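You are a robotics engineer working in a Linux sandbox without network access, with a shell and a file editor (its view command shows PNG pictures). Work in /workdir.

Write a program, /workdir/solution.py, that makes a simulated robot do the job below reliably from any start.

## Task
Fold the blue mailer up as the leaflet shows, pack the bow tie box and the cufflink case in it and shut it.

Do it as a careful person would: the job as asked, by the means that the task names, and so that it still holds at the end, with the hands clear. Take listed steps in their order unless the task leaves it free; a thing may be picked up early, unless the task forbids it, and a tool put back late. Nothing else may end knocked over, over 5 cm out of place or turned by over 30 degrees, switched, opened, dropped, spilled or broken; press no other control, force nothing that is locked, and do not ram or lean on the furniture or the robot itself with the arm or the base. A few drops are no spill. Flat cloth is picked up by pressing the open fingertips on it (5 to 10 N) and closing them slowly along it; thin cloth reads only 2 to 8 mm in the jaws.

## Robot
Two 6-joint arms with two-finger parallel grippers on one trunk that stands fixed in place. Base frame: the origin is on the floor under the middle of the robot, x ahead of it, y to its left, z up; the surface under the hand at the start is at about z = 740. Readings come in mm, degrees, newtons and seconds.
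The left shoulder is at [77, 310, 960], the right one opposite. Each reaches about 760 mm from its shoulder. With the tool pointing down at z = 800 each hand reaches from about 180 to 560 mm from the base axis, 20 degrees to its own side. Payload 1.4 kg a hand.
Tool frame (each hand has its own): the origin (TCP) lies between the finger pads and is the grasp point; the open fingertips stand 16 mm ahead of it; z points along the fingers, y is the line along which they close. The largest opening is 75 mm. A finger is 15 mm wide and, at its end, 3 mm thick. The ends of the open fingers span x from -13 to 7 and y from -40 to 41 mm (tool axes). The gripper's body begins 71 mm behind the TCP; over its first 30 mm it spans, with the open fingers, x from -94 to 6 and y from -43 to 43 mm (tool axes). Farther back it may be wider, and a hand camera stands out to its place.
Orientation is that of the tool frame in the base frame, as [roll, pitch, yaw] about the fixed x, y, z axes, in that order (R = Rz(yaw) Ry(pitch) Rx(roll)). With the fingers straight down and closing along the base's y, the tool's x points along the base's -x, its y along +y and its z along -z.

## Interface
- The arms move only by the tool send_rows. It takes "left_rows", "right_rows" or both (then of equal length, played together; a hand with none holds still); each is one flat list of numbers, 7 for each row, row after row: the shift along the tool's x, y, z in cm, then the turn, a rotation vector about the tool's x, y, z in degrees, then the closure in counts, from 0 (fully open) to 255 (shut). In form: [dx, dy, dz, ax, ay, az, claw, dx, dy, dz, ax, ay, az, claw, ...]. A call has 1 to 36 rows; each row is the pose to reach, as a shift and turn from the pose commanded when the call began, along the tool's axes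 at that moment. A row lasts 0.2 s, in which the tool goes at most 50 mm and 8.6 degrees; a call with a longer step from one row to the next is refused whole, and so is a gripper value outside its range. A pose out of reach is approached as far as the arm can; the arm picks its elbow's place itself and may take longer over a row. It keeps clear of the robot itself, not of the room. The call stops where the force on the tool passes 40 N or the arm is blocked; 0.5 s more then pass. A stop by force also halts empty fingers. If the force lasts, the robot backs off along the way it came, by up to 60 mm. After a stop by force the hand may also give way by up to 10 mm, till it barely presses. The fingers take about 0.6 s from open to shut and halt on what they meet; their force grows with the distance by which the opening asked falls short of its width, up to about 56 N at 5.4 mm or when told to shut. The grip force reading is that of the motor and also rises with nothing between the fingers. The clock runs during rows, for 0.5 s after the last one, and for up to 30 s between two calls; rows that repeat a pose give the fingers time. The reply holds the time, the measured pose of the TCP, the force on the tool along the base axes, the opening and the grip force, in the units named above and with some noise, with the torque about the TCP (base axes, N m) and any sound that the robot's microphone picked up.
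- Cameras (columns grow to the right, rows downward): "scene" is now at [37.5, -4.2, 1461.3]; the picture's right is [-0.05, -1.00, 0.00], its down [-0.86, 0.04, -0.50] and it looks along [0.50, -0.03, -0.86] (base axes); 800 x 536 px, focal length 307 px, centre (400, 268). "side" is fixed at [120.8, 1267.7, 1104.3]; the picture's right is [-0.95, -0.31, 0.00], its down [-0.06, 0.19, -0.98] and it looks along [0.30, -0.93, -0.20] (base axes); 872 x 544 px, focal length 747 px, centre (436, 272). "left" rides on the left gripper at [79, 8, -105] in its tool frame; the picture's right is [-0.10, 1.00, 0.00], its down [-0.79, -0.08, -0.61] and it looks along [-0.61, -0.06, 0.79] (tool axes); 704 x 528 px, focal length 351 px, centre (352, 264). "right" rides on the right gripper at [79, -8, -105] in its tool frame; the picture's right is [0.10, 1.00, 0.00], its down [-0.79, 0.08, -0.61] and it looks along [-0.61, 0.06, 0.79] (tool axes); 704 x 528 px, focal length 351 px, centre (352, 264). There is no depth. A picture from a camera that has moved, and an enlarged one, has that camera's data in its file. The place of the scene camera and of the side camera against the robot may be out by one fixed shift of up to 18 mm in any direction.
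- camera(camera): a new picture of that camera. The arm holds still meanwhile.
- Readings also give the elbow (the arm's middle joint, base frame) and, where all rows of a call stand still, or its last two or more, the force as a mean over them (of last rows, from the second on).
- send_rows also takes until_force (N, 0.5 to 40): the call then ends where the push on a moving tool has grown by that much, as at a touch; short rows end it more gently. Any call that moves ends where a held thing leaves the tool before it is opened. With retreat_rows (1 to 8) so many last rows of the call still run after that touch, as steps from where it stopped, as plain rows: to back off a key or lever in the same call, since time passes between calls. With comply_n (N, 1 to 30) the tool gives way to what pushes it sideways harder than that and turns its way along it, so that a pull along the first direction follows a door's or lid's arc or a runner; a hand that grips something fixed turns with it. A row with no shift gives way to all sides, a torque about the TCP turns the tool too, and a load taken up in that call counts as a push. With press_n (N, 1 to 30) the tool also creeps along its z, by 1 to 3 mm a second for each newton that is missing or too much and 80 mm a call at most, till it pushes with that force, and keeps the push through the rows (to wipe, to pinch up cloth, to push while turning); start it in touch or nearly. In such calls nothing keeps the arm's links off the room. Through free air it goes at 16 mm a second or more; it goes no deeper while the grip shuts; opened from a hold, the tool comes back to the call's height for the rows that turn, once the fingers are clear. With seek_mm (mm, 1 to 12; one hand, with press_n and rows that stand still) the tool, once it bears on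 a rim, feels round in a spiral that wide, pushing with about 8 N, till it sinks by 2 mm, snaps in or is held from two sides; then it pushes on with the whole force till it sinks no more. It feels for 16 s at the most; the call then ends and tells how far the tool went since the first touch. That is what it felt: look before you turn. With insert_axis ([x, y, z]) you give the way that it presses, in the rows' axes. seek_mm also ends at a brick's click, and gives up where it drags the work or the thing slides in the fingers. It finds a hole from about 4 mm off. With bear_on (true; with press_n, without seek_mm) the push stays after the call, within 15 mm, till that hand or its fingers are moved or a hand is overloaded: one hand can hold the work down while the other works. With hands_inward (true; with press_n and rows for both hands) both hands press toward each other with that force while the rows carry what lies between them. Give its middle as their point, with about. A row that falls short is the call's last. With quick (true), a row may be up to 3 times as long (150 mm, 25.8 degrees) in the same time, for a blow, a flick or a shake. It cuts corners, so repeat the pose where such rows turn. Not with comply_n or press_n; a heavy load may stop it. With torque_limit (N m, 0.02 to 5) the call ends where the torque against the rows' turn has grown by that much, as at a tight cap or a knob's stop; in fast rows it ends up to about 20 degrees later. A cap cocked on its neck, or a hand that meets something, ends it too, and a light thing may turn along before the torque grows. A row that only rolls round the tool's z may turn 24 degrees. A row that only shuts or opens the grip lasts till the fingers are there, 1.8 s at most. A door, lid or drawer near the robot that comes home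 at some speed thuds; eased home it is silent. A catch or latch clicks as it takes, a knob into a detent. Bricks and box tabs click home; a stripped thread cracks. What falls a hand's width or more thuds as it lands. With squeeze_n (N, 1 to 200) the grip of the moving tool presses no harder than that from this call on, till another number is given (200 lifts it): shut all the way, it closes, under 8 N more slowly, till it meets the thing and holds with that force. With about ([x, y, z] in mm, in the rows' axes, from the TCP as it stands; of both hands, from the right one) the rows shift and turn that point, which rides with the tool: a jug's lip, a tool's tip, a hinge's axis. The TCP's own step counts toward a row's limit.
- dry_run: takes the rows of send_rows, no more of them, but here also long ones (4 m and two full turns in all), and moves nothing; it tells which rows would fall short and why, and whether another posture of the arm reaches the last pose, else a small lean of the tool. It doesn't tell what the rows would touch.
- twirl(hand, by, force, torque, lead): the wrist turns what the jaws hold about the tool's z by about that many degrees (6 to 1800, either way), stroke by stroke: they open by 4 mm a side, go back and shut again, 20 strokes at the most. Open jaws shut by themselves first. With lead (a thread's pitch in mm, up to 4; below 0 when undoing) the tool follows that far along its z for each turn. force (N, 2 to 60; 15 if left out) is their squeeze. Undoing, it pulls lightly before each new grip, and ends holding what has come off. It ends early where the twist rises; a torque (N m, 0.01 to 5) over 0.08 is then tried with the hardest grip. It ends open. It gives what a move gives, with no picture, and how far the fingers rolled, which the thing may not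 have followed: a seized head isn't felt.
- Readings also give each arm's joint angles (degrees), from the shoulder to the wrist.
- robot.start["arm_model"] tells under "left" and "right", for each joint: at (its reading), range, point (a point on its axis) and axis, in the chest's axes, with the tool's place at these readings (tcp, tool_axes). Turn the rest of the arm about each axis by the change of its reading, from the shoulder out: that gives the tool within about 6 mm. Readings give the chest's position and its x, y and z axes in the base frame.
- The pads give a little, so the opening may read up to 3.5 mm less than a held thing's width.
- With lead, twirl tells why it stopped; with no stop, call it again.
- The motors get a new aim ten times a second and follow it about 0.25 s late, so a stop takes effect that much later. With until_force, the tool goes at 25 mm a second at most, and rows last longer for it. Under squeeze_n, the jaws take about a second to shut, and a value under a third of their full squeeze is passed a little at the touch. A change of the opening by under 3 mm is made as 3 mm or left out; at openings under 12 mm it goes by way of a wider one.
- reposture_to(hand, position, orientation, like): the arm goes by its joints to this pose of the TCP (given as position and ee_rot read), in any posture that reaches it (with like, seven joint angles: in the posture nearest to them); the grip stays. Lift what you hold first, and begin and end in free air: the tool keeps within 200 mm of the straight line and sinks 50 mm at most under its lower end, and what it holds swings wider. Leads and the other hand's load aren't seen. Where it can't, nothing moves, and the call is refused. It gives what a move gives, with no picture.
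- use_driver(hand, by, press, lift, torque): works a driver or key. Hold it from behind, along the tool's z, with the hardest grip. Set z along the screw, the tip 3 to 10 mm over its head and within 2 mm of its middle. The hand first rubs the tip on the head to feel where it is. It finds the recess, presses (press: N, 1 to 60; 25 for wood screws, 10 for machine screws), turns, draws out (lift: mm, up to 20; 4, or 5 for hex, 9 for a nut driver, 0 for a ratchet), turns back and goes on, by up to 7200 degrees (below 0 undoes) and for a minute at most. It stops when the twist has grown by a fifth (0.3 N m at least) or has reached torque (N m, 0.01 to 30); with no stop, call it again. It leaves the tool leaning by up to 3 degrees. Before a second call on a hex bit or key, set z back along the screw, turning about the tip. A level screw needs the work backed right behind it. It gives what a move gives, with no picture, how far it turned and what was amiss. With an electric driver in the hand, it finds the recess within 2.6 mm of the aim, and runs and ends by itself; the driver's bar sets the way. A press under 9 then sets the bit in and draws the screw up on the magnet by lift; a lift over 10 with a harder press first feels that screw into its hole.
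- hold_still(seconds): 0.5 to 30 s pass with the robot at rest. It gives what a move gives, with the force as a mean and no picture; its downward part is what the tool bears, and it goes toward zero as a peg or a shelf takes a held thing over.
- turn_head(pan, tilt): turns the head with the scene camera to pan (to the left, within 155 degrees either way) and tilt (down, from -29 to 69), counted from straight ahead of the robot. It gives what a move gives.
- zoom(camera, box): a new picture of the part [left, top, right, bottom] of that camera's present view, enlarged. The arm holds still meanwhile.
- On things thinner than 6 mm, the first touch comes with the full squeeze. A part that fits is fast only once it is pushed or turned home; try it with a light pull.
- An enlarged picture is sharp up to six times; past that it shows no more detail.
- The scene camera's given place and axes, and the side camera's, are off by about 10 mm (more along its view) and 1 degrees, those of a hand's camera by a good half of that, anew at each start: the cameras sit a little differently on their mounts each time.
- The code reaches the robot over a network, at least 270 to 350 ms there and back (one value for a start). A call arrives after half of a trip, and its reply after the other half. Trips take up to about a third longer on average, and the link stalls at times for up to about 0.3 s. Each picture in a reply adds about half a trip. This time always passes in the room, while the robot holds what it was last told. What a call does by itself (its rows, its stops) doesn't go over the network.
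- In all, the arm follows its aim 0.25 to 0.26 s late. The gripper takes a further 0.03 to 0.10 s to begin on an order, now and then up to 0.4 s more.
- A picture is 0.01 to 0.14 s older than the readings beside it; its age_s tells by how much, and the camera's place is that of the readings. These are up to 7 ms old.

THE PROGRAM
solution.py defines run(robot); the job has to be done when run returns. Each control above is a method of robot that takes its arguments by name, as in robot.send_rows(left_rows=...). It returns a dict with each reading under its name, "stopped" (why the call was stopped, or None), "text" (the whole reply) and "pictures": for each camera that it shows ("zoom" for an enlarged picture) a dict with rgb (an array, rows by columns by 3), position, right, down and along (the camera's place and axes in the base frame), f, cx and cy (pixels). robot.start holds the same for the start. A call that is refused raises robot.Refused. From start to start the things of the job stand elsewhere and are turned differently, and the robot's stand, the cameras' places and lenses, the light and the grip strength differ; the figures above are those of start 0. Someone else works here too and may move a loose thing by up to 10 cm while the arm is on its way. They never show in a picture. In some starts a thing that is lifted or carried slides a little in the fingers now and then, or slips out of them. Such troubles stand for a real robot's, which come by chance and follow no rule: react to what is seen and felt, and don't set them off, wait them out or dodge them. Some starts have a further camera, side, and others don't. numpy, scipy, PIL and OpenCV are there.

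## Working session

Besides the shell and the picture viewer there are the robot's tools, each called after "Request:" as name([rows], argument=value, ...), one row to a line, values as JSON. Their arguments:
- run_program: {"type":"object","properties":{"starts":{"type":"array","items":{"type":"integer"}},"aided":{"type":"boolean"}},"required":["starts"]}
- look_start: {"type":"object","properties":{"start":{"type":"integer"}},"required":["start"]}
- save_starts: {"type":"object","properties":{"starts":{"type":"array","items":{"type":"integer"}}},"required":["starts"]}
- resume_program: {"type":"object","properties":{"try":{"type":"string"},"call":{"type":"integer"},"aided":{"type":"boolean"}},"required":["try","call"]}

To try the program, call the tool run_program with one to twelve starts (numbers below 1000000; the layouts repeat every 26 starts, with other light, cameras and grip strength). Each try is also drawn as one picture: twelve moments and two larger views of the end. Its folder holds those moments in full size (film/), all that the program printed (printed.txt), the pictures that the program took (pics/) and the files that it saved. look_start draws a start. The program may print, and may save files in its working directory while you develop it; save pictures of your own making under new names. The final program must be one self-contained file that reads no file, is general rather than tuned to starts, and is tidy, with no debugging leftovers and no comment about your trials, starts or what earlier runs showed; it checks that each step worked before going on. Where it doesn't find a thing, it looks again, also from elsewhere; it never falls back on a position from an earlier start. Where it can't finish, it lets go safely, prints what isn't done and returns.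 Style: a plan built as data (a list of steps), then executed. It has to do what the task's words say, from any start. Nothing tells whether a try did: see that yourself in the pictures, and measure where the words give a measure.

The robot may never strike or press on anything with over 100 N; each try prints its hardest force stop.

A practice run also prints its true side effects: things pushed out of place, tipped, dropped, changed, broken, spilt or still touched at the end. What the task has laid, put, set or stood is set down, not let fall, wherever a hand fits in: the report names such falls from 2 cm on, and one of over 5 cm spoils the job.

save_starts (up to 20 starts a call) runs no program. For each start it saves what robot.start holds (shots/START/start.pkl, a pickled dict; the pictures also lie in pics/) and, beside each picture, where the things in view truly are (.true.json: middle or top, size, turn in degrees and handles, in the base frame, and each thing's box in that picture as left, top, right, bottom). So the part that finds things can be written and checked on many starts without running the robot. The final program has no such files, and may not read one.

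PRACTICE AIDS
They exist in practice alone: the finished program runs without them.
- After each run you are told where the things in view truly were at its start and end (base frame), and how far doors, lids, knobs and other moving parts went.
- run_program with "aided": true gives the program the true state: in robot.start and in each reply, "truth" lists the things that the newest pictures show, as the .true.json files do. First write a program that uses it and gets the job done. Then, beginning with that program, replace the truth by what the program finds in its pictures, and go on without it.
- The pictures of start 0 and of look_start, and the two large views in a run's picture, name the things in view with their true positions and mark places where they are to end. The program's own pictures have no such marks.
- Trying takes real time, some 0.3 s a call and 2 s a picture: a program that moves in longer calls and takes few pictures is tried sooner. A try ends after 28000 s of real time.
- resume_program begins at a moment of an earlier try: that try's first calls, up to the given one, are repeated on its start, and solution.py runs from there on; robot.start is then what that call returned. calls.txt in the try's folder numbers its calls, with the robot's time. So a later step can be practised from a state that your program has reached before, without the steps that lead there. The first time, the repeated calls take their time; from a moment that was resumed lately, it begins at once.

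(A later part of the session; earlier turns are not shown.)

```bash
cd /workdir && cat src/1_geom*
```

```text
"""Fold the blue mailer, pack the bow tie box and the cufflink case in it and shut it.

Lengths are in mm, angles in degrees, forces in newtons. The mailer's own frame has its origin
on the table under the middle of the floor panel, u along the floor and v toward the lid.
"""
import contextlib
import functools
import itertools
import re
from collections import namedtuple

import cv2
import numpy as np
from scipy.ndimage import map_coordinates
from scipy.spatial.transform import Rotation

TABLE = 740.0
CARD = 3.0
LEFT, RIGHT = -1, 1
SIDES = (LEFT, RIGHT)


class Setback(Exception):
    """A step did not have its effect."""


class OutOfReach(Setback):
    """The mailer lies where the arms cannot work on it."""


# ---------------------------------------------------------------- geometry

def vec(*values):
    return np.array(values, float)


X, Y, Z = np.eye(3)


def sin(angle):
    return np.sin(np.radians(angle))


def cos(angle):
    return np.cos(np.radians(angle))


def wrap(angle, period=360):
    return (angle + period / 2) % period - period / 2


def unit(v):
    return v / (np.linalg.norm(v, axis=-1, keepdims=True) + 1e-12)


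def turn(rotvec):
    """The matrix of a rotation vector."""
    return cv2.Rodrigues(np.radians(rotvec))[0]


def rotvec(matrix):
    return Rotation.from_matrix(matrix).as_rotvec(degrees=True)


def tool_axes(along, camera_side):
    """Tool axes with the fingers along one direction and the hand camera toward another."""
    z = unit(vec(*along))
    x = unit(vec(*camera_side) - z * np.dot(camera_side, z))
    return np.column_stack([x, np.cross(z, x), z])


def solve(residuals, x, mean, sigma, scale, rounds=3):
    """Gauss-Newton with a Cauchy loss on the residuals and a normal prior on x."""
    x = np.array(x, float)
    for _ in range(rounds):
        r = residuals(x)
        slopes = np.column_stack([(residuals(x + d) - r) / 0.02 for d in 0.02 * np.eye(len(x))])
        weighted = slopes.T / (scale ** 2 + r ** 2)
        prior = 1 / np.square(sigma)
        x -= np.linalg.solve(weighted @ slopes + np.diag(prior), weighted @ r + prior * (x - mean))
    return x


# ---------------------------------------------------------------- the arm's kinematics

JOINT_MIN = vec(-148, -88, 2, -88, 2, -113)
JOINT_MAX = vec(173, 118, 175, 85, 178, 113)
LINKS = [vec(20, 0, 0), vec(0, 0, 264), vec(-60, 0, 245), vec(0, 0, 74), vec(0, 0, 0),
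         vec(44, 0, 182.3)]
TCP_TO_TIP = vec(0, 0, 16)


def shoulder(side):
    return vec(60, -300 * side, 960)


def forward(side, joints):
    """The fingertip's place, the tool's axes, and each joint's place and axis."""
    place, axes, hinges = shoulder(side), np.eye(3), []
    for axis, angle, link in zip((side * Z, Y, Y, Y, side * X, side * Z),
                                 joints - vec(0, 0, 0, 0, 90, 0), LINKS):
        hinges.append((place, axes @ axis))
        axes = axes @ turn(axis * angle)
        place = place + axes @ link
    return place, axes, hinges


def inverse(side, tip, axes):
    """The joint angles for a fingertip pose, or None if the arm cannot take it."""
    wrist = tip - axes @ LINKS[5] - shoulder(side)
    swing = np.degrees(np.arctan2(wrist[1], wrist[0]))
    local = turn(-swing * Z) @ axes
    lean = -np.degrees(np.arcsin(local[1, 2]))
    pitch = np.degrees(np.arctan2(local[0, 2], local[2, 2])) % 360
    rest = turn(-lean * X) @ turn(-pitch * Y) @ local
    roll = np.degrees(np.arctan2(rest[1, 0], rest[0, 0]))
    out = np.hypot(*wrist[:2]) - LINKS[0][0] - LINKS[3][2] * sin(pitch)
    up = wrist[2] - LINKS[3][2] * cos(pitch)
    upper, fore = LINKS[1][2], np.linalg.norm(LINKS[2])
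    bend = (out ** 2 + up ** 2 - upper ** 2 - fore ** 2) / (2 * upper * fore)
    if abs(bend) > 0.985:
        return None
    lift = np.degrees(np.arctan2(out, up)
                      - np.arctan2(fore * np.sqrt(1 - bend ** 2), upper + fore * bend))
    elbow = np.degrees(np.arccos(bend) + np.arctan2(-LINKS[2][0], LINKS[2][2]))
    joints = vec(side * swing, lift, elbow, pitch - lift - elbow, 90 + side * lean, side * roll)
    return joints if np.all((joints > JOINT_MIN) & (joints < JOINT_MAX)) else None


# ---------------------------------------------------------------- the mailer

Panel = namedtuple('Panel', 'parent hinge outward outline')


def blank_panels():
    """The panels of the flat blank, parents first. Paired ones are named (name, side)."""
    def across(*half):
        return list(half) + [(-u, v) for u, v in reversed(half)]

    def along(*half):
        return list(half) + [(u, -v) for u, v in reversed(half)]

    def panel(parent, hinge, outward, outline):
        outline = np.array(outline, float)
        if cv2.contourArea(outline.astype(np.float32), oriented=True) < 0:
            outline = outline[::-1]
        return Panel(parent, hinge * outward + CARD / 2 * Z, outward, outline)

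    panels = {
        'floor': panel(None, 0, Y, across((98.2, -59), (98.2, 59))),
        'front': panel('floor', 59, -Y, across((95, -126), (95, -59))),
        'back': panel('floor', 59, Y, across((95, 59), (95, 126))),
        'lid': panel('back', 126, Y, across((87, 126), (87, 240.6))),
        'tuck': panel('lid', 240.6, Y, across((82, 240.6), (82, 281), (76, 296), (62, 301.5))),
    }
    ear = [(95, 61.5), (144, 61.5), (149, 67), (149, 108), (124.5, 122), (95, 124)]
    wing = [(87, 129), (104, 133.5), (117, 142), (127, 153), (144, 178), (144, 213.5), (87, 234)]
    for s in SIDES:
        for name, parent, hinge, outline in (
                ('front ear', 'front', 95, [(u, -v) for u, v in ear]),
                ('back ear', 'back', 95, ear),
                ('wing', 'lid', 87, wing),
                ('outer', 'floor', 98.2, along((98.2, 60.5), (165.3, 60.5))),
                ('top', ('outer', s), 165.3, along((165.3, 56), (172, 56))),
                ('inner', ('top', s), 172, along((172, 56), (236, 53)))):
            panels[name, s] = panel(parent, hinge, s * X, [(s * u, v) for u, v in outline])
    return panels


PANELS = blank_panels()
SWING = {name: (-3, 104) for name in PANELS} | {'lid': (-5, 94), 'tuck': (-3, 125)} \
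    | {(wall + ' ear', side): (-35, 104) for wall in ('front', 'back') for side in SIDES}
PLACE = ('x', 'y', 'yaw')


class Body:
    """Something that stands on the table; its state holds x, y, yaw and any crease angles."""

    def __init__(self, state):
        self.state = dict(state)

    def __getitem__(self, key):
        return self.state.get(key, 0.0)

    def but(self, changes):
        return type(self)({**self.state, **dict(changes)})

    @property
    def origin(self):
        return vec(self['x'], self['y'], TABLE)

    @property
    def axes(self):
        return turn(self['yaw'] * Z)

    def world(self, point):
        return self.origin + np.asarray(point, float) @ self.axes.T

    def local(self, point):
        return (point - self.origin) @ self.axes


class Mailer(Body):
    def frames(self):
        """For each panel, the turn and shift that take the flat blank to its place."""
        frames = {'floor': (self.axes, self.origin)}
        for name, panel in PANELS.items():
            if panel.parent:
                axes, origin = frames[panel.parent]
                fold = turn(self[name] * vec(panel.outward[1], -panel.outward[0], 0))
                frames[name] = axes @ fold, origin + axes @ (panel.hinge - fold @ panel.hinge)
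        return frames

    def corners(self):
        """Each panel's corners in the base frame."""
        return [origin + PANELS[name].outline @ axes[:, :2].T + CARD / 2 * axes[:, 2]
                for name, (axes, origin) in self.frames().items()]

    def floor_under(self, point):
        """The height of what a thing at this point rests on."""
        return CARD if np.all(np.abs(self.local(point)[:2]) < (95, 59)) else 0.0
```

```bash
cd /workdir && cat src/2_vision*
```

```text
# ---------------------------------------------------------------- pictures

Camera = namedtuple('Camera', 'place axes')
Edges = namedtuple('Edges', 'points tangents outward')


def camera_of(picture):
    axes = np.column_stack([picture[key] for key in ('right', 'down', 'along')])
    return Camera(np.array(picture['position'], float), Rotation.from_matrix(axes).as_matrix())


def nudged(camera, change, pivot=None):
    """The camera shifted by change[:3] and turned by change[3:] about the pivot."""
    pivot = camera.place if pivot is None else pivot
    spin = turn(change[3:])
    return Camera(pivot + spin @ (camera.place - pivot) + change[:3], spin @ camera.axes)


class View:
    """A picture with the camera that took it, and its colour maps.

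    Blue that shows beyond x = `horizon` on the table may be the leaflet's.
    """

    def __init__(self, picture, camera=None, horizon=np.inf):
        self.horizon = horizon
        self.rgb = np.asarray(picture['rgb'])
        self.camera = camera or camera_of(picture)
        self.focal = picture['f']
        self.centre = vec(picture['cx'], picture['cy']) - 0.5
        self.size = np.array(self.rgb.shape[1::-1])
        red, green, blue = cv2.split(cv2.GaussianBlur(self.rgb.astype(np.float32), (0, 0), 0.8))
        total = red + green + blue + 30
        self.blue, self.red = (blue - red) / total, (red - green) / total
        self.light = np.log(total)

    def card(self):
        """Which of every third pixel show the mailer's blue."""
        rows, columns = np.mgrid[:self.size[1]:3, :self.size[0]:3]
        pixels = (np.stack([columns, rows], -1) - self.centre) / self.focal
        rays = np.pad(pixels, ((0, 0), (0, 0), (0, 1)), constant_values=1) @ self.camera.axes.T
        x, _, z = self.camera.place
        near = rays[..., 0] * (z - TABLE) < (self.horizon - x) * np.maximum(-rays[..., 2], 1e-3)
        return near & (self.blue[::3, ::3] > 0.15)

    def project(self, points, camera=None):
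        camera = camera or self.camera
        local = (points - camera.place) @ camera.axes
        return self.centre + self.focal * local[..., :2] / np.maximum(local[..., 2:], 1)

    def scale(self, point):
        """Pixels for each mm at a point."""
        return self.focal / np.linalg.norm(point - self.camera.place)

    def shows(self, pixels):
        return np.all((pixels > 3) & (pixels < self.size - 4), axis=-1)

    @staticmethod
    def sample(image, pixels, mode='nearest'):
        return map_coordinates(image, [pixels[..., 1], pixels[..., 0]], order=1, mode=mode)

    def from_above(self, image, xs, ys, height):
        """One of the maps, resampled on a level grid: rows along x, columns along y."""
        x, y = np.meshgrid(xs, ys, indexing='ij')
        grid = np.stack([x, y, np.full_like(x, TABLE + height)], -1)
        return self.sample(image, self.project(grid), 'constant').astype(np.float32)

    def normals(self, edges, camera=None):
        """Where edge points fall in the picture, and their outward normals there."""
        pixels = self.project(edges.points, camera)
        tangents = unit(self.project(edges.points + edges.tangents, camera) - pixels)
        normals = tangents[:, ::-1] * vec(1, -1)
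        outward = self.project(edges.points + edges.outward, camera) - pixels
        return pixels, normals * np.where(np.sum(normals * outward, 1) < 0, -1, 1)[:, None]

    def match(self, edges, reach, contrast, camera=None):
        """Searches across each edge point for the picture's edge.

        Returns the pixels found, the normals, and which points have found one.
        """
        pixels, normals = self.normals(edges, camera)
        steps = np.arange(-reach - 1, reach + 1.1, 0.5)
        line = pixels[:, None] + steps[:, None] * normals[:, None]

        def drop(image):
            values = self.sample(image, line)
            return values[:, :-4] - values[:, 4:]

        strength, steps = contrast(self, drop), steps[2:-2]
        best = np.argmax(strength * np.exp(-0.7 * (steps / reach) ** 2), 1)
        best = np.clip(best, 1, len(steps) - 2)
        before, peak, after = (strength[np.arange(len(best)), best + k] for k in (-1, 0, 1))
        fine = 0.25 * (before - after) / np.minimum(before - 2 * peak + after, -1e-6)
        found = pixels + (steps[best] + np.clip(fine, -0.5, 0.5))[:, None] * normals
        return found, normals, (peak > 1) & self.shows(pixels)


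def blue_ends(view, drop):
    """Edge contrast (1 is just enough) where blue card gives way to something else."""
    return drop(view.blue) / 0.05


def outline_points(outline, spacing):
    """Points round a counter-clockwise outline, with their tangents and outward normals."""
    rows = []
    for a, b in zip(outline, np.roll(outline, -1, 0)):
        count, (du, dv) = int(np.linalg.norm(b - a) / spacing), unit(b - a)
        rows += [(*(a + (b - a) * (k + 0.5) / count), 0, du, dv, 0, dv, -du, 0)
                 for k in range(count)]
    return Edges(*np.split(np.array(rows), 3, axis=1))


def within(outline, points, margin=0.0):
    """Which points lie in a convex, counter-clockwise outline."""
    inward = unit(np.roll(outline, -1, 0) - outline)[:, ::-1] * vec(-1, 1)
    return np.all(points[:, :2] @ inward.T - np.sum(outline * inward, 1) > -margin, axis=1)


def blank_outline():
    """The rim of the flat blank's upper face."""
    parts = [outline_points(panel.outline, 4) for panel in PANELS.values()]
    points, tangents, outward = (np.vstack(column) for column in zip(*parts))
    free = np.linalg.norm(points - vec(0, -126, 0), axis=1) > 14
    for panel in PANELS.values():
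        free &= ~within(panel.outline, points + 6 * outward, 1)
    return Edges(points[free] + CARD * Z, tangents[free], outward[free])


BLANK = blank_outline()


def placed(edges, body):
    return Edges(body.world(edges.points), edges.tangents @ body.axes.T,
                 edges.outward @ body.axes.T)


def find_table_edge(view):
    """The x of the table's wooden near edge; a hidden edge lies under the robot."""
    xs, ys = np.arange(190., 400, 2), np.arange(-450., 450, 5)
    wood = (view.from_above(view.blue, xs, ys, 0) < -0.09) & \
           (view.from_above(view.red, xs, ys, 0) > 0.04)
    rows = xs[wood.mean(1) > 0.3]
    return rows.max() if len(rows) else 150.0


def silhouette(view, mailer, cell, half):
    """The patch of table that the mailer hides from a view, on a grid round its origin."""
    shape, eye = np.zeros((2 * half + 1, 2 * half + 1), np.float32), view.camera.place
    for rays in (corners - eye for corners in mailer.corners()):
        ground = eye + rays * (TABLE + CARD - eye[2]) / rays[:, 2:] - mailer.origin
        cv2.fillConvexPoly(shape, np.round(ground[:, 1::-1] / cell + half).astype(np.int32), 1)
    return shape


def search_mailer(view, mailer, spins):
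    """The mailer's rough place, by matching its shape all over the table at several turns."""
    cell, half = 4.0, 90
    xs, ys = np.arange(-150, 1150, cell), np.arange(-760, 760, cell)
    blue = (view.from_above(view.blue, xs, ys, CARD) > 0.1).astype(np.float32)
    fits = []
    for spin in spins:
        turned = mailer.but({'yaw': wrap(mailer['yaw'] + spin)})
        shape = silhouette(view, turned, cell, half)
        rim = cv2.dilate(shape, np.ones((9, 9))) - shape
        score = cv2.matchTemplate(blue, (shape - rim) / shape.sum(), cv2.TM_CCORR)
        _, top, _, (column, row) = cv2.minMaxLoc(score)
        fits.append((top, turned.but({'x': xs[row + half], 'y': ys[column + half]})))
    top, found = max(fits, key=lambda fit: fit[0])
    if top < 0.55:
        raise Setback('the mailer is not in view')
    return found


def fit_rigid(view, body, edges, contrast, reaches):
    """A rigid thing's exact place, and the share of its edges that the picture bears out."""
    x = start = vec(*(body[key] for key in PLACE))
    for reach in reaches:
        found, normals, ok = view.match(placed(edges, body), reach, contrast)

        def residuals(values):
            points = body.but(zip(PLACE, values)).world(edges.points[ok])
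            return np.sum((view.project(points) - found[ok]) * normals[ok], 1)

        x = solve(residuals, x, start, vec(30, 30, 15), max(reach / 4, 0.8))
        body = body.but(zip(PLACE, x))
    return body, np.sum(np.abs(residuals(x)) < reaches[-1] / 2) / len(ok)


def panel_rims():
    """Each panel's rim in the flat blank, without the thumb notch, and which points are cut."""
    rims = {}
    for name, panel in PANELS.items():
        rim = outline_points(panel.outline, 5)
        kept = np.linalg.norm(rim.points - vec(0, -126, 0), axis=1) > 14
        cut = ~np.any([within(other.outline, rim.points + 0.5 * rim.outward, 0.1)
                       for other in PANELS.values()], 0)
        rims[name] = Edges(*(column[kept] for column in rim)), cut[kept]
    return rims


RIMS = panel_rims()
CUT = np.concatenate([cut for _, cut in RIMS.values()])
OWNER = np.concatenate([np.full(len(cut), k) for k, (_, cut) in enumerate(RIMS.values())])


def mailer_rim(mailer, eye):
    """The rims of those faces of all panels that are turned toward the eye."""
    parts = []
    for name, (axes, origin) in mailer.frames().items():
        points, tangents, outward = RIMS[name][0]
        face = CARD * Z * ((eye - origin) @ axes[:, 2] > CARD / 2)
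        parts.append((origin + (points + face) @ axes.T, tangents @ axes.T, outward @ axes.T))
    return Edges(*(np.vstack(column) for column in zip(*parts)))


def card_on_rays(mailer, eye, points, owner=-1):
    """Whether card other than its own lies before each point, and whether any lies behind it."""
    before, behind = np.zeros((2, len(points)), bool)
    for k, (name, (axes, origin)) in enumerate(mailer.frames().items()):
        start, rays = (eye - origin) @ axes, (points - eye) @ axes
        share = (CARD / 2 - start[2]) / np.where(np.abs(rays[:, 2]) < 1e-6, 1e-6, rays[:, 2])
        hit = within(PANELS[name].outline, start + share[:, None] * rays, 1) & (owner != k)
        before |= hit & (share < 0.997)
        behind |= hit & (share >= 0.997)
    return before, behind


def hangs_on(name, creases):
    return name is not None and (name in creases or hangs_on(PANELS[name].parent, creases))


def match_rim(view, mailer, reach, unsure=()):
    """Which rim points should show in the view, and what `View.match` finds for them.

    Panels that hang on unsure creases are left out, and so are points that fall on each other.
    """
    eye = view.camera.place
    rim = mailer_rim(mailer, eye)
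    pixels = view.project(rim.points)
    before, behind = card_on_rays(mailer, eye, rim.points + 3 * rim.outward, OWNER)
    sure = np.array([not hangs_on(name, unsure) for name in PANELS])[OWNER]
    used = np.flatnonzero(sure & ~before & (CUT | ~behind) & view.shows(pixels))
    cells = np.round(pixels[used] / (6 * view.scale(mailer.origin))) @ vec(1, 1000)
    used = used[np.unique(cells, return_index=True)[1]]
    on_blue = behind & (np.sum(rim.outward * unit(eye - rim.points), 1) < 0.3)

    def contrast(view, drop):
        shading = on_blue[used, None] * np.abs(drop(view.light)) / 0.08
        return np.maximum(blue_ends(view, drop), shading)

    return used, *view.match(Edges(*(column[used] for column in rim)), reach, contrast)


def stray_card(view, mailer, margin):
    """The area of blue, in square mm, that shows outside the mailer's outline and a margin."""
    covered, scale = np.zeros(view.card.shape, np.uint8), view.scale(mailer.origin) / 3
    for corners in mailer.corners():
        cv2.fillConvexPoly(covered, np.round(view.project(corners) / 3).astype(np.int32), 1)
    covered = cv2.dilate(covered, np.ones((1 + 2 * round(margin * scale),) * 2))
    return np.sum(view.card & (covered == 0)) / scale ** 2


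def rim_score(view, mailer, reach):
    """How well the view bears the rim out: a sum to choose by, and a share to judge by."""
    used, found, _, ok = match_rim(view, mailer, reach)
    expected = view.project(mailer_rim(mailer, view.camera.place).points[used])
    merit = ok * np.exp(-0.5 * np.sum((found - expected) ** 2, 1) / reach ** 2)
    return np.sum(merit - 0.5) - stray_card(view, mailer, 3) / 60, np.sum(ok) / max(len(ok), 60)


def fit_mailer(view, mailer, keys, reaches, unsure=()):
    """Refines the given parts of the mailer's state."""
    eye = view.camera.place
    x = start = vec(*(mailer[key] for key in keys))
    sigma = vec(*(30 if key in ('x', 'y') else 15 if key == 'yaw' else 1.5 for key in keys))
    for reach in reaches:
        used, found, normals, ok = match_rim(view, mailer, reach, unsure)

        def residuals(values):
            points = mailer_rim(mailer.but(zip(keys, values)), eye).points[used]
            return np.sum((view.project(points) - found) * normals, 1)[ok]

        x = solve(residuals, x, start, sigma, max(reach / 4, 0.8), 2)
        mailer = mailer.but(zip(keys, x))
    return mailer


def scan_creases(view, mailer, group):
    """The best angles for a group of creases: first over their whole swing, then near by."""
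    def ranked(seeds, spacing, count, reach):
        tries = []
        for seed in seeds:
            grids = [np.unique(np.clip(seed[key] + spacing * np.arange(-count, count + 1),
                                       *SWING[key])) for key in group]
            tries += [seed.but(zip(group, angles)) for angles in itertools.product(*grids)]
        return sorted(tries, key=lambda guess: surprise(guess) - rim_score(view, guess, reach)[0])

    def surprise(guess):
        return sum(min(abs(guess[key] - mailer[key]), 20) for key in group) / 6

    step = 1 + 2 * len(group)
    return ranked([mailer] + ranked([mailer], step, 45, 2 + step)[:3], step / 3, 3, 3)[0]


def read_mailer(view, guesses, groups):
    """The mailer's state with some creases read anew, and the share of its rim that shows."""
    creases = sum(groups, ())

    def settle(mailer):
        mailer = fit_mailer(view, mailer, PLACE, (30, 20, 12, 8, 5), creases)
        for group in groups:
            mailer = scan_creases(view, mailer, group)
        mailer = fit_mailer(view, mailer, PLACE + creases, (6, 4, 3))
        return *rim_score(view, mailer, 2), mailer

    fits = [settle(guess) for guess in guesses]
    if max(fits, key=lambda fit: fit[0])[1] < 0.8:
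        fits += [settle(search_mailer(view, guess, range(-60, 61, 4))) for guess in guesses]
    _, share, mailer = max(fits, key=lambda fit: fit[0])
    return mailer, share


def red_ends(view, drop):
    return drop(view.red) / 0.05


def cream_ends(view, drop):
    return drop(view.light) / 0.08 - drop(view.blue) / 0.04


Item = namedtuple('Item', 'name size contrast red_area side')
BOW_TIE = Item('bow tie box', (110, 50, 19), cream_ends, (120, 1500), LEFT)
CUFFLINKS = Item('cufflink case', (65, 44.5, 21.5), red_ends, (1300, 7000), RIGHT)
ITEMS = (BOW_TIE, CUFFLINKS)


def footprint(item):
    return np.array([[1, -1], [1, 1], [-1, 1], [-1, -1]]) * item.size[:2] / 2


def red_patches(view, item, near_edge):
    """The middles of the red patches on the table that could belong to the item."""
    cell = 2.0
    xs, ys = np.arange(near_edge - 10, near_edge + 540, cell), np.arange(-680, 680, cell)
    red, blue = (view.from_above(image, xs, ys, item.size[2]) for image in (view.red, view.blue))
    mask = ((red > 0.09) & (red > -0.65 * blue)).astype(np.uint8)
    mask = cv2.morphologyEx(mask, cv2.MORPH_CLOSE, np.ones((5, 5)))
    _, _, stats, middles = cv2.connectedComponentsWithStats(mask)
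    return [vec(xs[0] + cell * row, ys[0] + cell * column, TABLE + item.size[2])
            for area, (column, row) in zip(stats[1:, cv2.CC_STAT_AREA] * cell ** 2, middles[1:])
            if item.red_area[0] < area < item.red_area[1]]


def fit_item(view, item, near, mailer):
    """The item's place near a point, and how well the picture bears it out."""
    points, tangents, outward = outline_points(footprint(item), 3)
    straight = np.linalg.norm(points[:, None, :2] - footprint(item), axis=2).min(1) > 6
    eye, reaches, fits = view.camera.place, view.scale(near) * vec(14, 8, 4, 3), []
    for yaw in range(0, 180, 15):
        body = Body({'x': near[0], 'y': near[1], 'yaw': yaw})
        facing = outward @ body.local(eye) > 0
        heights = np.where(facing & (item is CUFFLINKS), 3, item.size[2] - 1)
        rim = points + (heights[:, None] + mailer.floor_under(near)) * Z
        shown = straight & ~card_on_rays(mailer, eye, body.world(rim + 3 * outward))[0]
        if shown.mean() > 0.3:
            edges = Edges(rim[shown], tangents[shown], outward[shown])
            fits.append(fit_rigid(view, body, edges, item.contrast, reaches))
    return max(fits, key=lambda fit: fit[1], default=(None, 0))


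Sighting = namedtuple('Sighting', 'view camera points found normals')


def sight_blank(view, mailer, camera, pivot, reaches):
    """Pairs the blank's rim with its pixels in a view whose camera is only roughly known."""
    edges, change = placed(BLANK, mailer), np.zeros(6)
    for reach in reaches:
        found, normals, ok = view.match(edges, reach, blue_ends, nudged(camera, change, pivot))

        def residuals(values):
            pixels = view.project(edges.points, nudged(camera, values, pivot))
            return np.sum((pixels - found) * normals, 1)[ok]

        change = solve(residuals, change, 0, vec(15, 15, 15, 4, 4, 4), max(reach / 4, 0.7), 4)
    ok[ok] = np.abs(residuals(change)) < 1.2
    return Sighting(view, nudged(camera, change, pivot), BLANK.points[ok], found[ok], normals[ok])


def find_fingertips(views, expected):
    """The pixels of the open fingers' apexes, dark against the brightest background seen."""
    backdrop = np.max([view.rgb[..., 2] for view in views], 0).astype(np.float32)
    backdrop = cv2.GaussianBlur(backdrop, (0, 0), 0.8)
    apexes = []
    for column, row in np.round(expected).astype(int):
        left, top = column - 45, row - 40
        patch = cv2.resize(backdrop[top:top + 90, left:left + 90], None, fx=4, fy=4)
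        level = (np.percentile(patch[240:], 10) + np.percentile(patch[:60], 10)) / 2
        _, labels, stats, _ = cv2.connectedComponentsWithStats((patch < level).astype(np.uint8))
        rows, columns = np.nonzero(labels == 1 + np.argmax(stats[1:, cv2.CC_STAT_AREA]))
        apex = vec(columns[rows < rows.min() + 10].mean(), rows.min())
        apexes.append((apex + 0.5) / 4 - 0.5 + (left, top))
    return np.array(apexes)


# ---------------------------------------------------------------- calibration

FINGER_APEXES = np.array([[5, -38.5, 0], [5, 38.5, 0]])


class Kinematics:
    """One arm with its errors: joint zeros, the base's place and the hand camera's mount."""

    SPREAD = vec(1.5, 0.7, 0.7, 3, 2, 4, 15, 15, 4, 0.4, 0.4, 0.4, 6, 5, 6, 0.6, 0.6, 0.6)

    def __init__(self, side, errors=np.zeros(18)):
        self.side = side
        self.zeros, self.shift, self.tilt = errors[:6], errors[6:9], turn(errors[9:12])
        self.mount_error = errors[12:]

    def pose(self, joints):
        tip, axes, _ = forward(self.side, joints + self.zeros)
        base = shoulder(self.side)
        return base + self.shift + self.tilt @ (tip - base), self.tilt @ axes

    def joints(self, tip, axes):
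        base = shoulder(self.side)
        joints = inverse(self.side, base + (tip - base - self.shift) @ self.tilt,
                         self.tilt.T @ axes)
        return None if joints is None else joints - self.zeros

    def camera(self, joints, mount):
        tip, axes = self.pose(joints)
        mount = nudged(mount, self.mount_error)
        return Camera(tip + axes @ mount.place, axes @ mount.axes)


Snapshot = namedtuple('Snapshot', 'view joints mount')


def calibrate_arm(side, snapshots, mailer):
    """An arm's errors from its hand camera's pictures of the flat blank and the open fingers."""
    first = snapshots[0]
    apexes = find_fingertips([shot.view for shot in snapshots],
                             first.view.project(FINGER_APEXES, first.mount))
    errors = np.zeros(18)
    for reaches in ((40, 30, 20, 14, 8, 5, 4), (30, 15, 8, 4), (8, 4, 3)):
        arm = Kinematics(side, errors)
        sightings = [sight_blank(shot.view, mailer, arm.camera(shot.joints, shot.mount),
                                 arm.pose(shot.joints)[0], reaches) for shot in snapshots]

        def misses(values):
            arm = Kinematics(side, values)
            return [np.sum((seen.view.project(mailer.world(seen.points),
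                                              arm.camera(shot.joints, shot.mount))
                            - seen.found) * seen.normals, 1)
                    for shot, seen in zip(snapshots, sightings)]

        def residuals(values):
            fingers = first.view.project(FINGER_APEXES, nudged(first.mount, values[12:])) - apexes
            return np.concatenate(misses(values) + [fingers.ravel()] * 150)

        for scale in (40, 15, 6):
            errors = solve(residuals, errors, 0, Kinematics.SPREAD, scale)
    good = sum(len(miss) > 50 and np.median(np.abs(miss)) < 2.5 for miss in misses(errors))
    if good < 4:
        raise Setback('the hand camera pictures do not agree with each other')
    return Kinematics(side, errors)
```

```bash
cd /workdir && cat src/3_motion*
```

```text
# ---------------------------------------------------------------- motion

OPEN = 75.0
JOINT_STIFFNESS = np.radians(vec(80, 80, 80, 20, 20, 20)) * 1000  # N mm for each degree
JOINT_FRICTION = vec(0.3, 0.7, 0.55, 0.3, 0.42, 0.48)  # degrees by which a joint trails


class Goal(namedtuple('Goal', 'tip axes opening force lever step swing')):
    """A fingertip pose in the base frame, and the force to exert at `lever` from the tip.

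    It is reached at `step` mm a row, in a straight line or, with `swing`, joint by joint.
    """

    def but(self, shift=0, **changes):
        return self._replace(**{'tip': self.tip + shift, **changes})

    def back(self, distance, **changes):
        return self.but(-distance * self.axes[:, 2], **changes)

    def turned(self, pivot, spin, **changes):
        return self.but(tip=pivot + turn(spin) @ (self.tip - pivot), axes=turn(spin) @ self.axes,
                        **changes)


def goal(tip, axes, opening=0.0, force=(0, 0, 0), lever=(0, 0, 0), step=30, swing=False):
    return Goal(vec(*tip), axes, opening, vec(*force), vec(*lever), step, swing)


def clears_stand(pose):
    """Whether the hand camera and the wrist keep off the robot's own stand."""
    camera, wrist = pose.tip + pose.axes @ vec(79, 0, -121), pose.tip - pose.axes @ LINKS[5]
    return (camera[0] > 208 or camera[2] > 895) and wrist[0] > 190


Move = namedtuple('Move', 'paths free options')


def move(paths, **options):
    """One call's worth of motion: a list of goals for each hand that takes part."""
    return Move(paths, False, options)


def hover(paths, **options):
    """A move that ends in free air, where the arms' sag can be learnt."""
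    return Move(paths, True, options)


class Arm:
    """Turns goals into rows, making up for the soft joints and their friction."""

    def __init__(self, side, reply):
        self.side, self.name = side, 'left' if side == LEFT else 'right'
        self.model = Kinematics(side)
        self.sag, self.slack = np.zeros(6), np.zeros(6)
        self.read(reply)
        self.opening = OPEN
        self.give_in()

    def read(self, reply):
        self.joints = np.delete(reply[self.name + '_joint angles'], 2).astype(float)
        self.width = reply[self.name + '_grip_width']
        self.push = vec(*reply.get(self.name + '_mean force', reply[self.name + '_force']))

    def give_in(self):
        """Takes the place where the arm stands as the one commanded."""
        self.aim, self.sent = self.joints.copy(), self.joints.copy()
        self.strain = np.zeros(6)
        self.force, self.lever = np.zeros((2, 3))

    @property
    def tip(self):
        return self.model.pose(self.joints)[0]

    def here(self, **changes):
        """The goal that was last aimed at."""
        return goal(*self.model.pose(self.aim), self.opening, self.force, self.lever).but(**changes)

    def reaches(self, *goals):
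        return all(clears_stand(g) and self.model.joints(g.tip, g.axes) is not None for g in goals)

    def solve(self, tip, axes):
        joints = self.model.joints(tip, axes)
        if joints is None:
            raise Setback(f'the {self.name} arm cannot reach {np.round(tip)}')
        return joints

    def rows_needed(self, start, end):
        a, b = self.solve(start.tip, start.axes), self.solve(end.tip, end.axes)
        poses = [self.model.pose(a + (b - a) * k / 6) for k in range(7)] if end.swing \
            else [start[:2], end[:2]]
        way = sum(np.linalg.norm(q[0] - p[0]) for p, q in zip(poses, poses[1:]))
        angle = sum(np.linalg.norm(rotvec(p[1].T @ q[1])) for p, q in zip(poses, poses[1:]))
        return int(np.ceil(max(way / end.step, angle / min(7, end.step / 2), 0.1,
                               np.linalg.norm(end.force - start.force) / 9)))

    def between(self, start, end, share):
        if end.swing:
            a, b = self.solve(start.tip, start.axes), self.solve(end.tip, end.axes)
            joints = a + (b - a) * share
        else:
            joints = self.solve(start.tip + (end.tip - start.tip) * share,
                                start.axes @ turn(share * rotvec(start.axes.T @ end.axes)))
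        return (joints, start.force + (end.force - start.force) * share,
                start.lever + (end.lever - start.lever) * share, end.opening)

    def command(self, joints, force, lever, opening):
        """The joint angles to ask for so that the arm gets to these and exerts the force."""
        tip, _, hinges = forward(self.side, joints)
        torque = vec(*(np.cross(axis, tip + lever - place) @ force for place, axis in hinges))
        self.slack = np.clip(self.slack + (joints - self.aim) / 0.2, -1, 1)
        self.aim, self.force, self.lever, self.opening = joints, force, lever, opening
        return (joints + self.sag + self.strain + self.slack * JOINT_FRICTION
                + torque / JOINT_STIFFNESS)

    def tcp(self, joints):
        tip, axes, _ = forward(self.side, joints)
        return tip - axes @ TCP_TO_TIP, axes

    def stride(self, a, b):
        """The step between two commands, as a share of the longest that a row may take."""
        (p, turned), (q, axes) = self.tcp(a), self.tcp(b)
        return max(np.linalg.norm(q - p) / 48, np.linalg.norm(rotvec(turned.T @ axes)) / 8.2)

    def row(self, joints, opening):
        (origin, frame), (place, axes) = self.tcp(self.sent), self.tcp(joints)
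        return [float(value) for value in (*((place - origin) @ frame / 10),
                                           *rotvec(frame.T @ axes),
                                           round(255 * (1 - opening / OPEN)))]


class Rig:
    """The two arms, the cameras and the microphone."""

    def __init__(self, robot):
        self.robot = robot
        self.arms = {side: Arm(side, robot.start) for side in SIDES}
        self.overview, self.clicks = None, 0

    def call(self, control, **arguments):
        try:
            reply = getattr(self.robot, control)(**arguments)
        except self.robot.Refused as refusal:
            raise Setback(f'{control} was refused: {refusal}') from refusal
        self.clicks += str(reply.get('heard')).count('click')
        if 'left_joint angles' in reply:
            for arm in self.arms.values():
                arm.read(reply)
        return reply

    def move(self, paths, rest=0, firm=False, **options):
        """Takes each hand through its list of goals; hands keep time goal by goal.

        What the arms fall short of a firm move's end is made up for in the next firm move.
        """
        arms = [self.arms[side] for side in paths]
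        starts, plan = [arm.here() for arm in arms], []
        for index in range(max(map(len, paths.values()))):
            ends = [path[min(index, len(path) - 1)] for path in paths.values()]
            count = max(arm.rows_needed(a, b) for arm, a, b in zip(arms, starts, ends))
            plan += [[arm.between(a, b, (k + 1) / count) for arm, a, b in zip(arms, starts, ends)]
                     for k in range(count)]
            starts = ends
        commands = []
        for index, states in enumerate(plan + plan[-1:] * rest):
            for arm in () if firm else arms:
                arm.strain *= 1 - 1 / max(min(len(plan), 4) - index, 1)
            commands.append([(arm.command(*state), arm.opening) for arm, state in zip(arms, states)])
        self.send(arms, commands, **options)
        for arm in arms if firm else ():
            arm.strain = np.clip(arm.strain + 0.8 * (arm.aim - arm.joints), -5, 5)

    def send(self, arms, commands, carrying=False, **options):
        """Sends joint commands as rows. Card that slips from the fingers does not end the move."""
        while commands:
            rows, last = [], [arm.sent for arm in arms]
            for asked in commands:
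                count = 1 + int(max(arm.stride(a, b) for arm, a, (b, _) in zip(arms, last, asked)))
                rows += [[(a + (b - a) * (k + 1) / count, opening)
                          for a, (b, opening) in zip(last, asked)] for k in range(count)]
                last = [joints for joints, _ in asked]
            batch, commands = rows[:36], rows[36:]
            try:
                reply = self.call('send_rows', **options, **{
                    arm.name + '_rows': [value for row in batch for value in arm.row(*row[k])]
                    for k, arm in enumerate(arms)})
                stopped = reply['stopped'] or 'out of reach' in reply['text'] and 'out of reach'
            except Setback as refusal:
                stopped = str(refusal)
            for arm, (joints, _) in zip(arms, batch[-1]):
                arm.sent = arm.joints.copy() if stopped else joints
            slip = re.search(r'row (\d+).*left the tool', stopped or '')
            if slip and not carrying:
                commands = rows[min(int(slip[1]), len(rows) - 1):]
            elif stopped:
                for arm in arms:
                    arm.give_in()
                raise Setback(f'a move was stopped: {stopped}')

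    def play(self, *moves):
        for paths, free, options in moves:
            self.move(paths, **options)
            for side in paths if free else ():
                arm = self.arms[side]
                arm.sag += np.clip(0.6 * (arm.aim - arm.joints), -0.3, 0.3)

    def can_play(self, moves):
        return all(self.arms[side].reaches(*path) for m in moves for side, path in m.paths.items())

    def pin_down(self, side, target):
        """Goes to a goal by an absolute order, which makes the commanded pose known exactly."""
        arm = self.arms[side]
        joints = arm.solve(target.tip, target.axes)
        place, axes = arm.tcp(joints)
        angles = Rotation.from_matrix(axes).as_euler('xyz', degrees=True)
        self.call('reposture_to', hand=arm.name, position=place.tolist(), orientation=angles.tolist())
        arm.give_in()
        arm.aim, arm.sent = joints, joints

    def scene(self):
        """The scene camera's whole view."""
        self.overview = View(self.call('camera', camera='scene')['pictures']['scene'])
        return self.overview

    def closeup(self, points, margin):
        """The scene camera's enlarged view of some points and a margin round them."""
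        view, points = self.overview, np.atleast_2d(points)
        pixels = view.project(points)
        low, high = pixels.min(0), pixels.max(0)
        half = (high - low) / 2 + margin * view.scale(points.mean(0))
        half = view.size * min(np.max(half / view.size), 0.5)
        middle = np.clip((low + high) / 2, half, view.size - half)
        box = [int(round(value)) for value in (*(middle - half), *(middle + half))]
        picture = self.call('zoom', camera='scene', box=box)['pictures']['zoom']
        return View(picture, view.camera, view.horizon)

    def snapshot(self, side):
        """A hand camera's picture, with the joint readings and the camera's nominal mount."""
        arm = self.arms[side]
        view = View(self.call('camera', camera=arm.name)['pictures'][arm.name])
        tip, axes, _ = forward(side, arm.joints)
        mount = Camera((view.camera.place - tip) @ axes, axes.T @ view.camera.axes)
        view.camera = arm.model.camera(arm.joints, mount)
        return Snapshot(view, arm.joints, mount)
```

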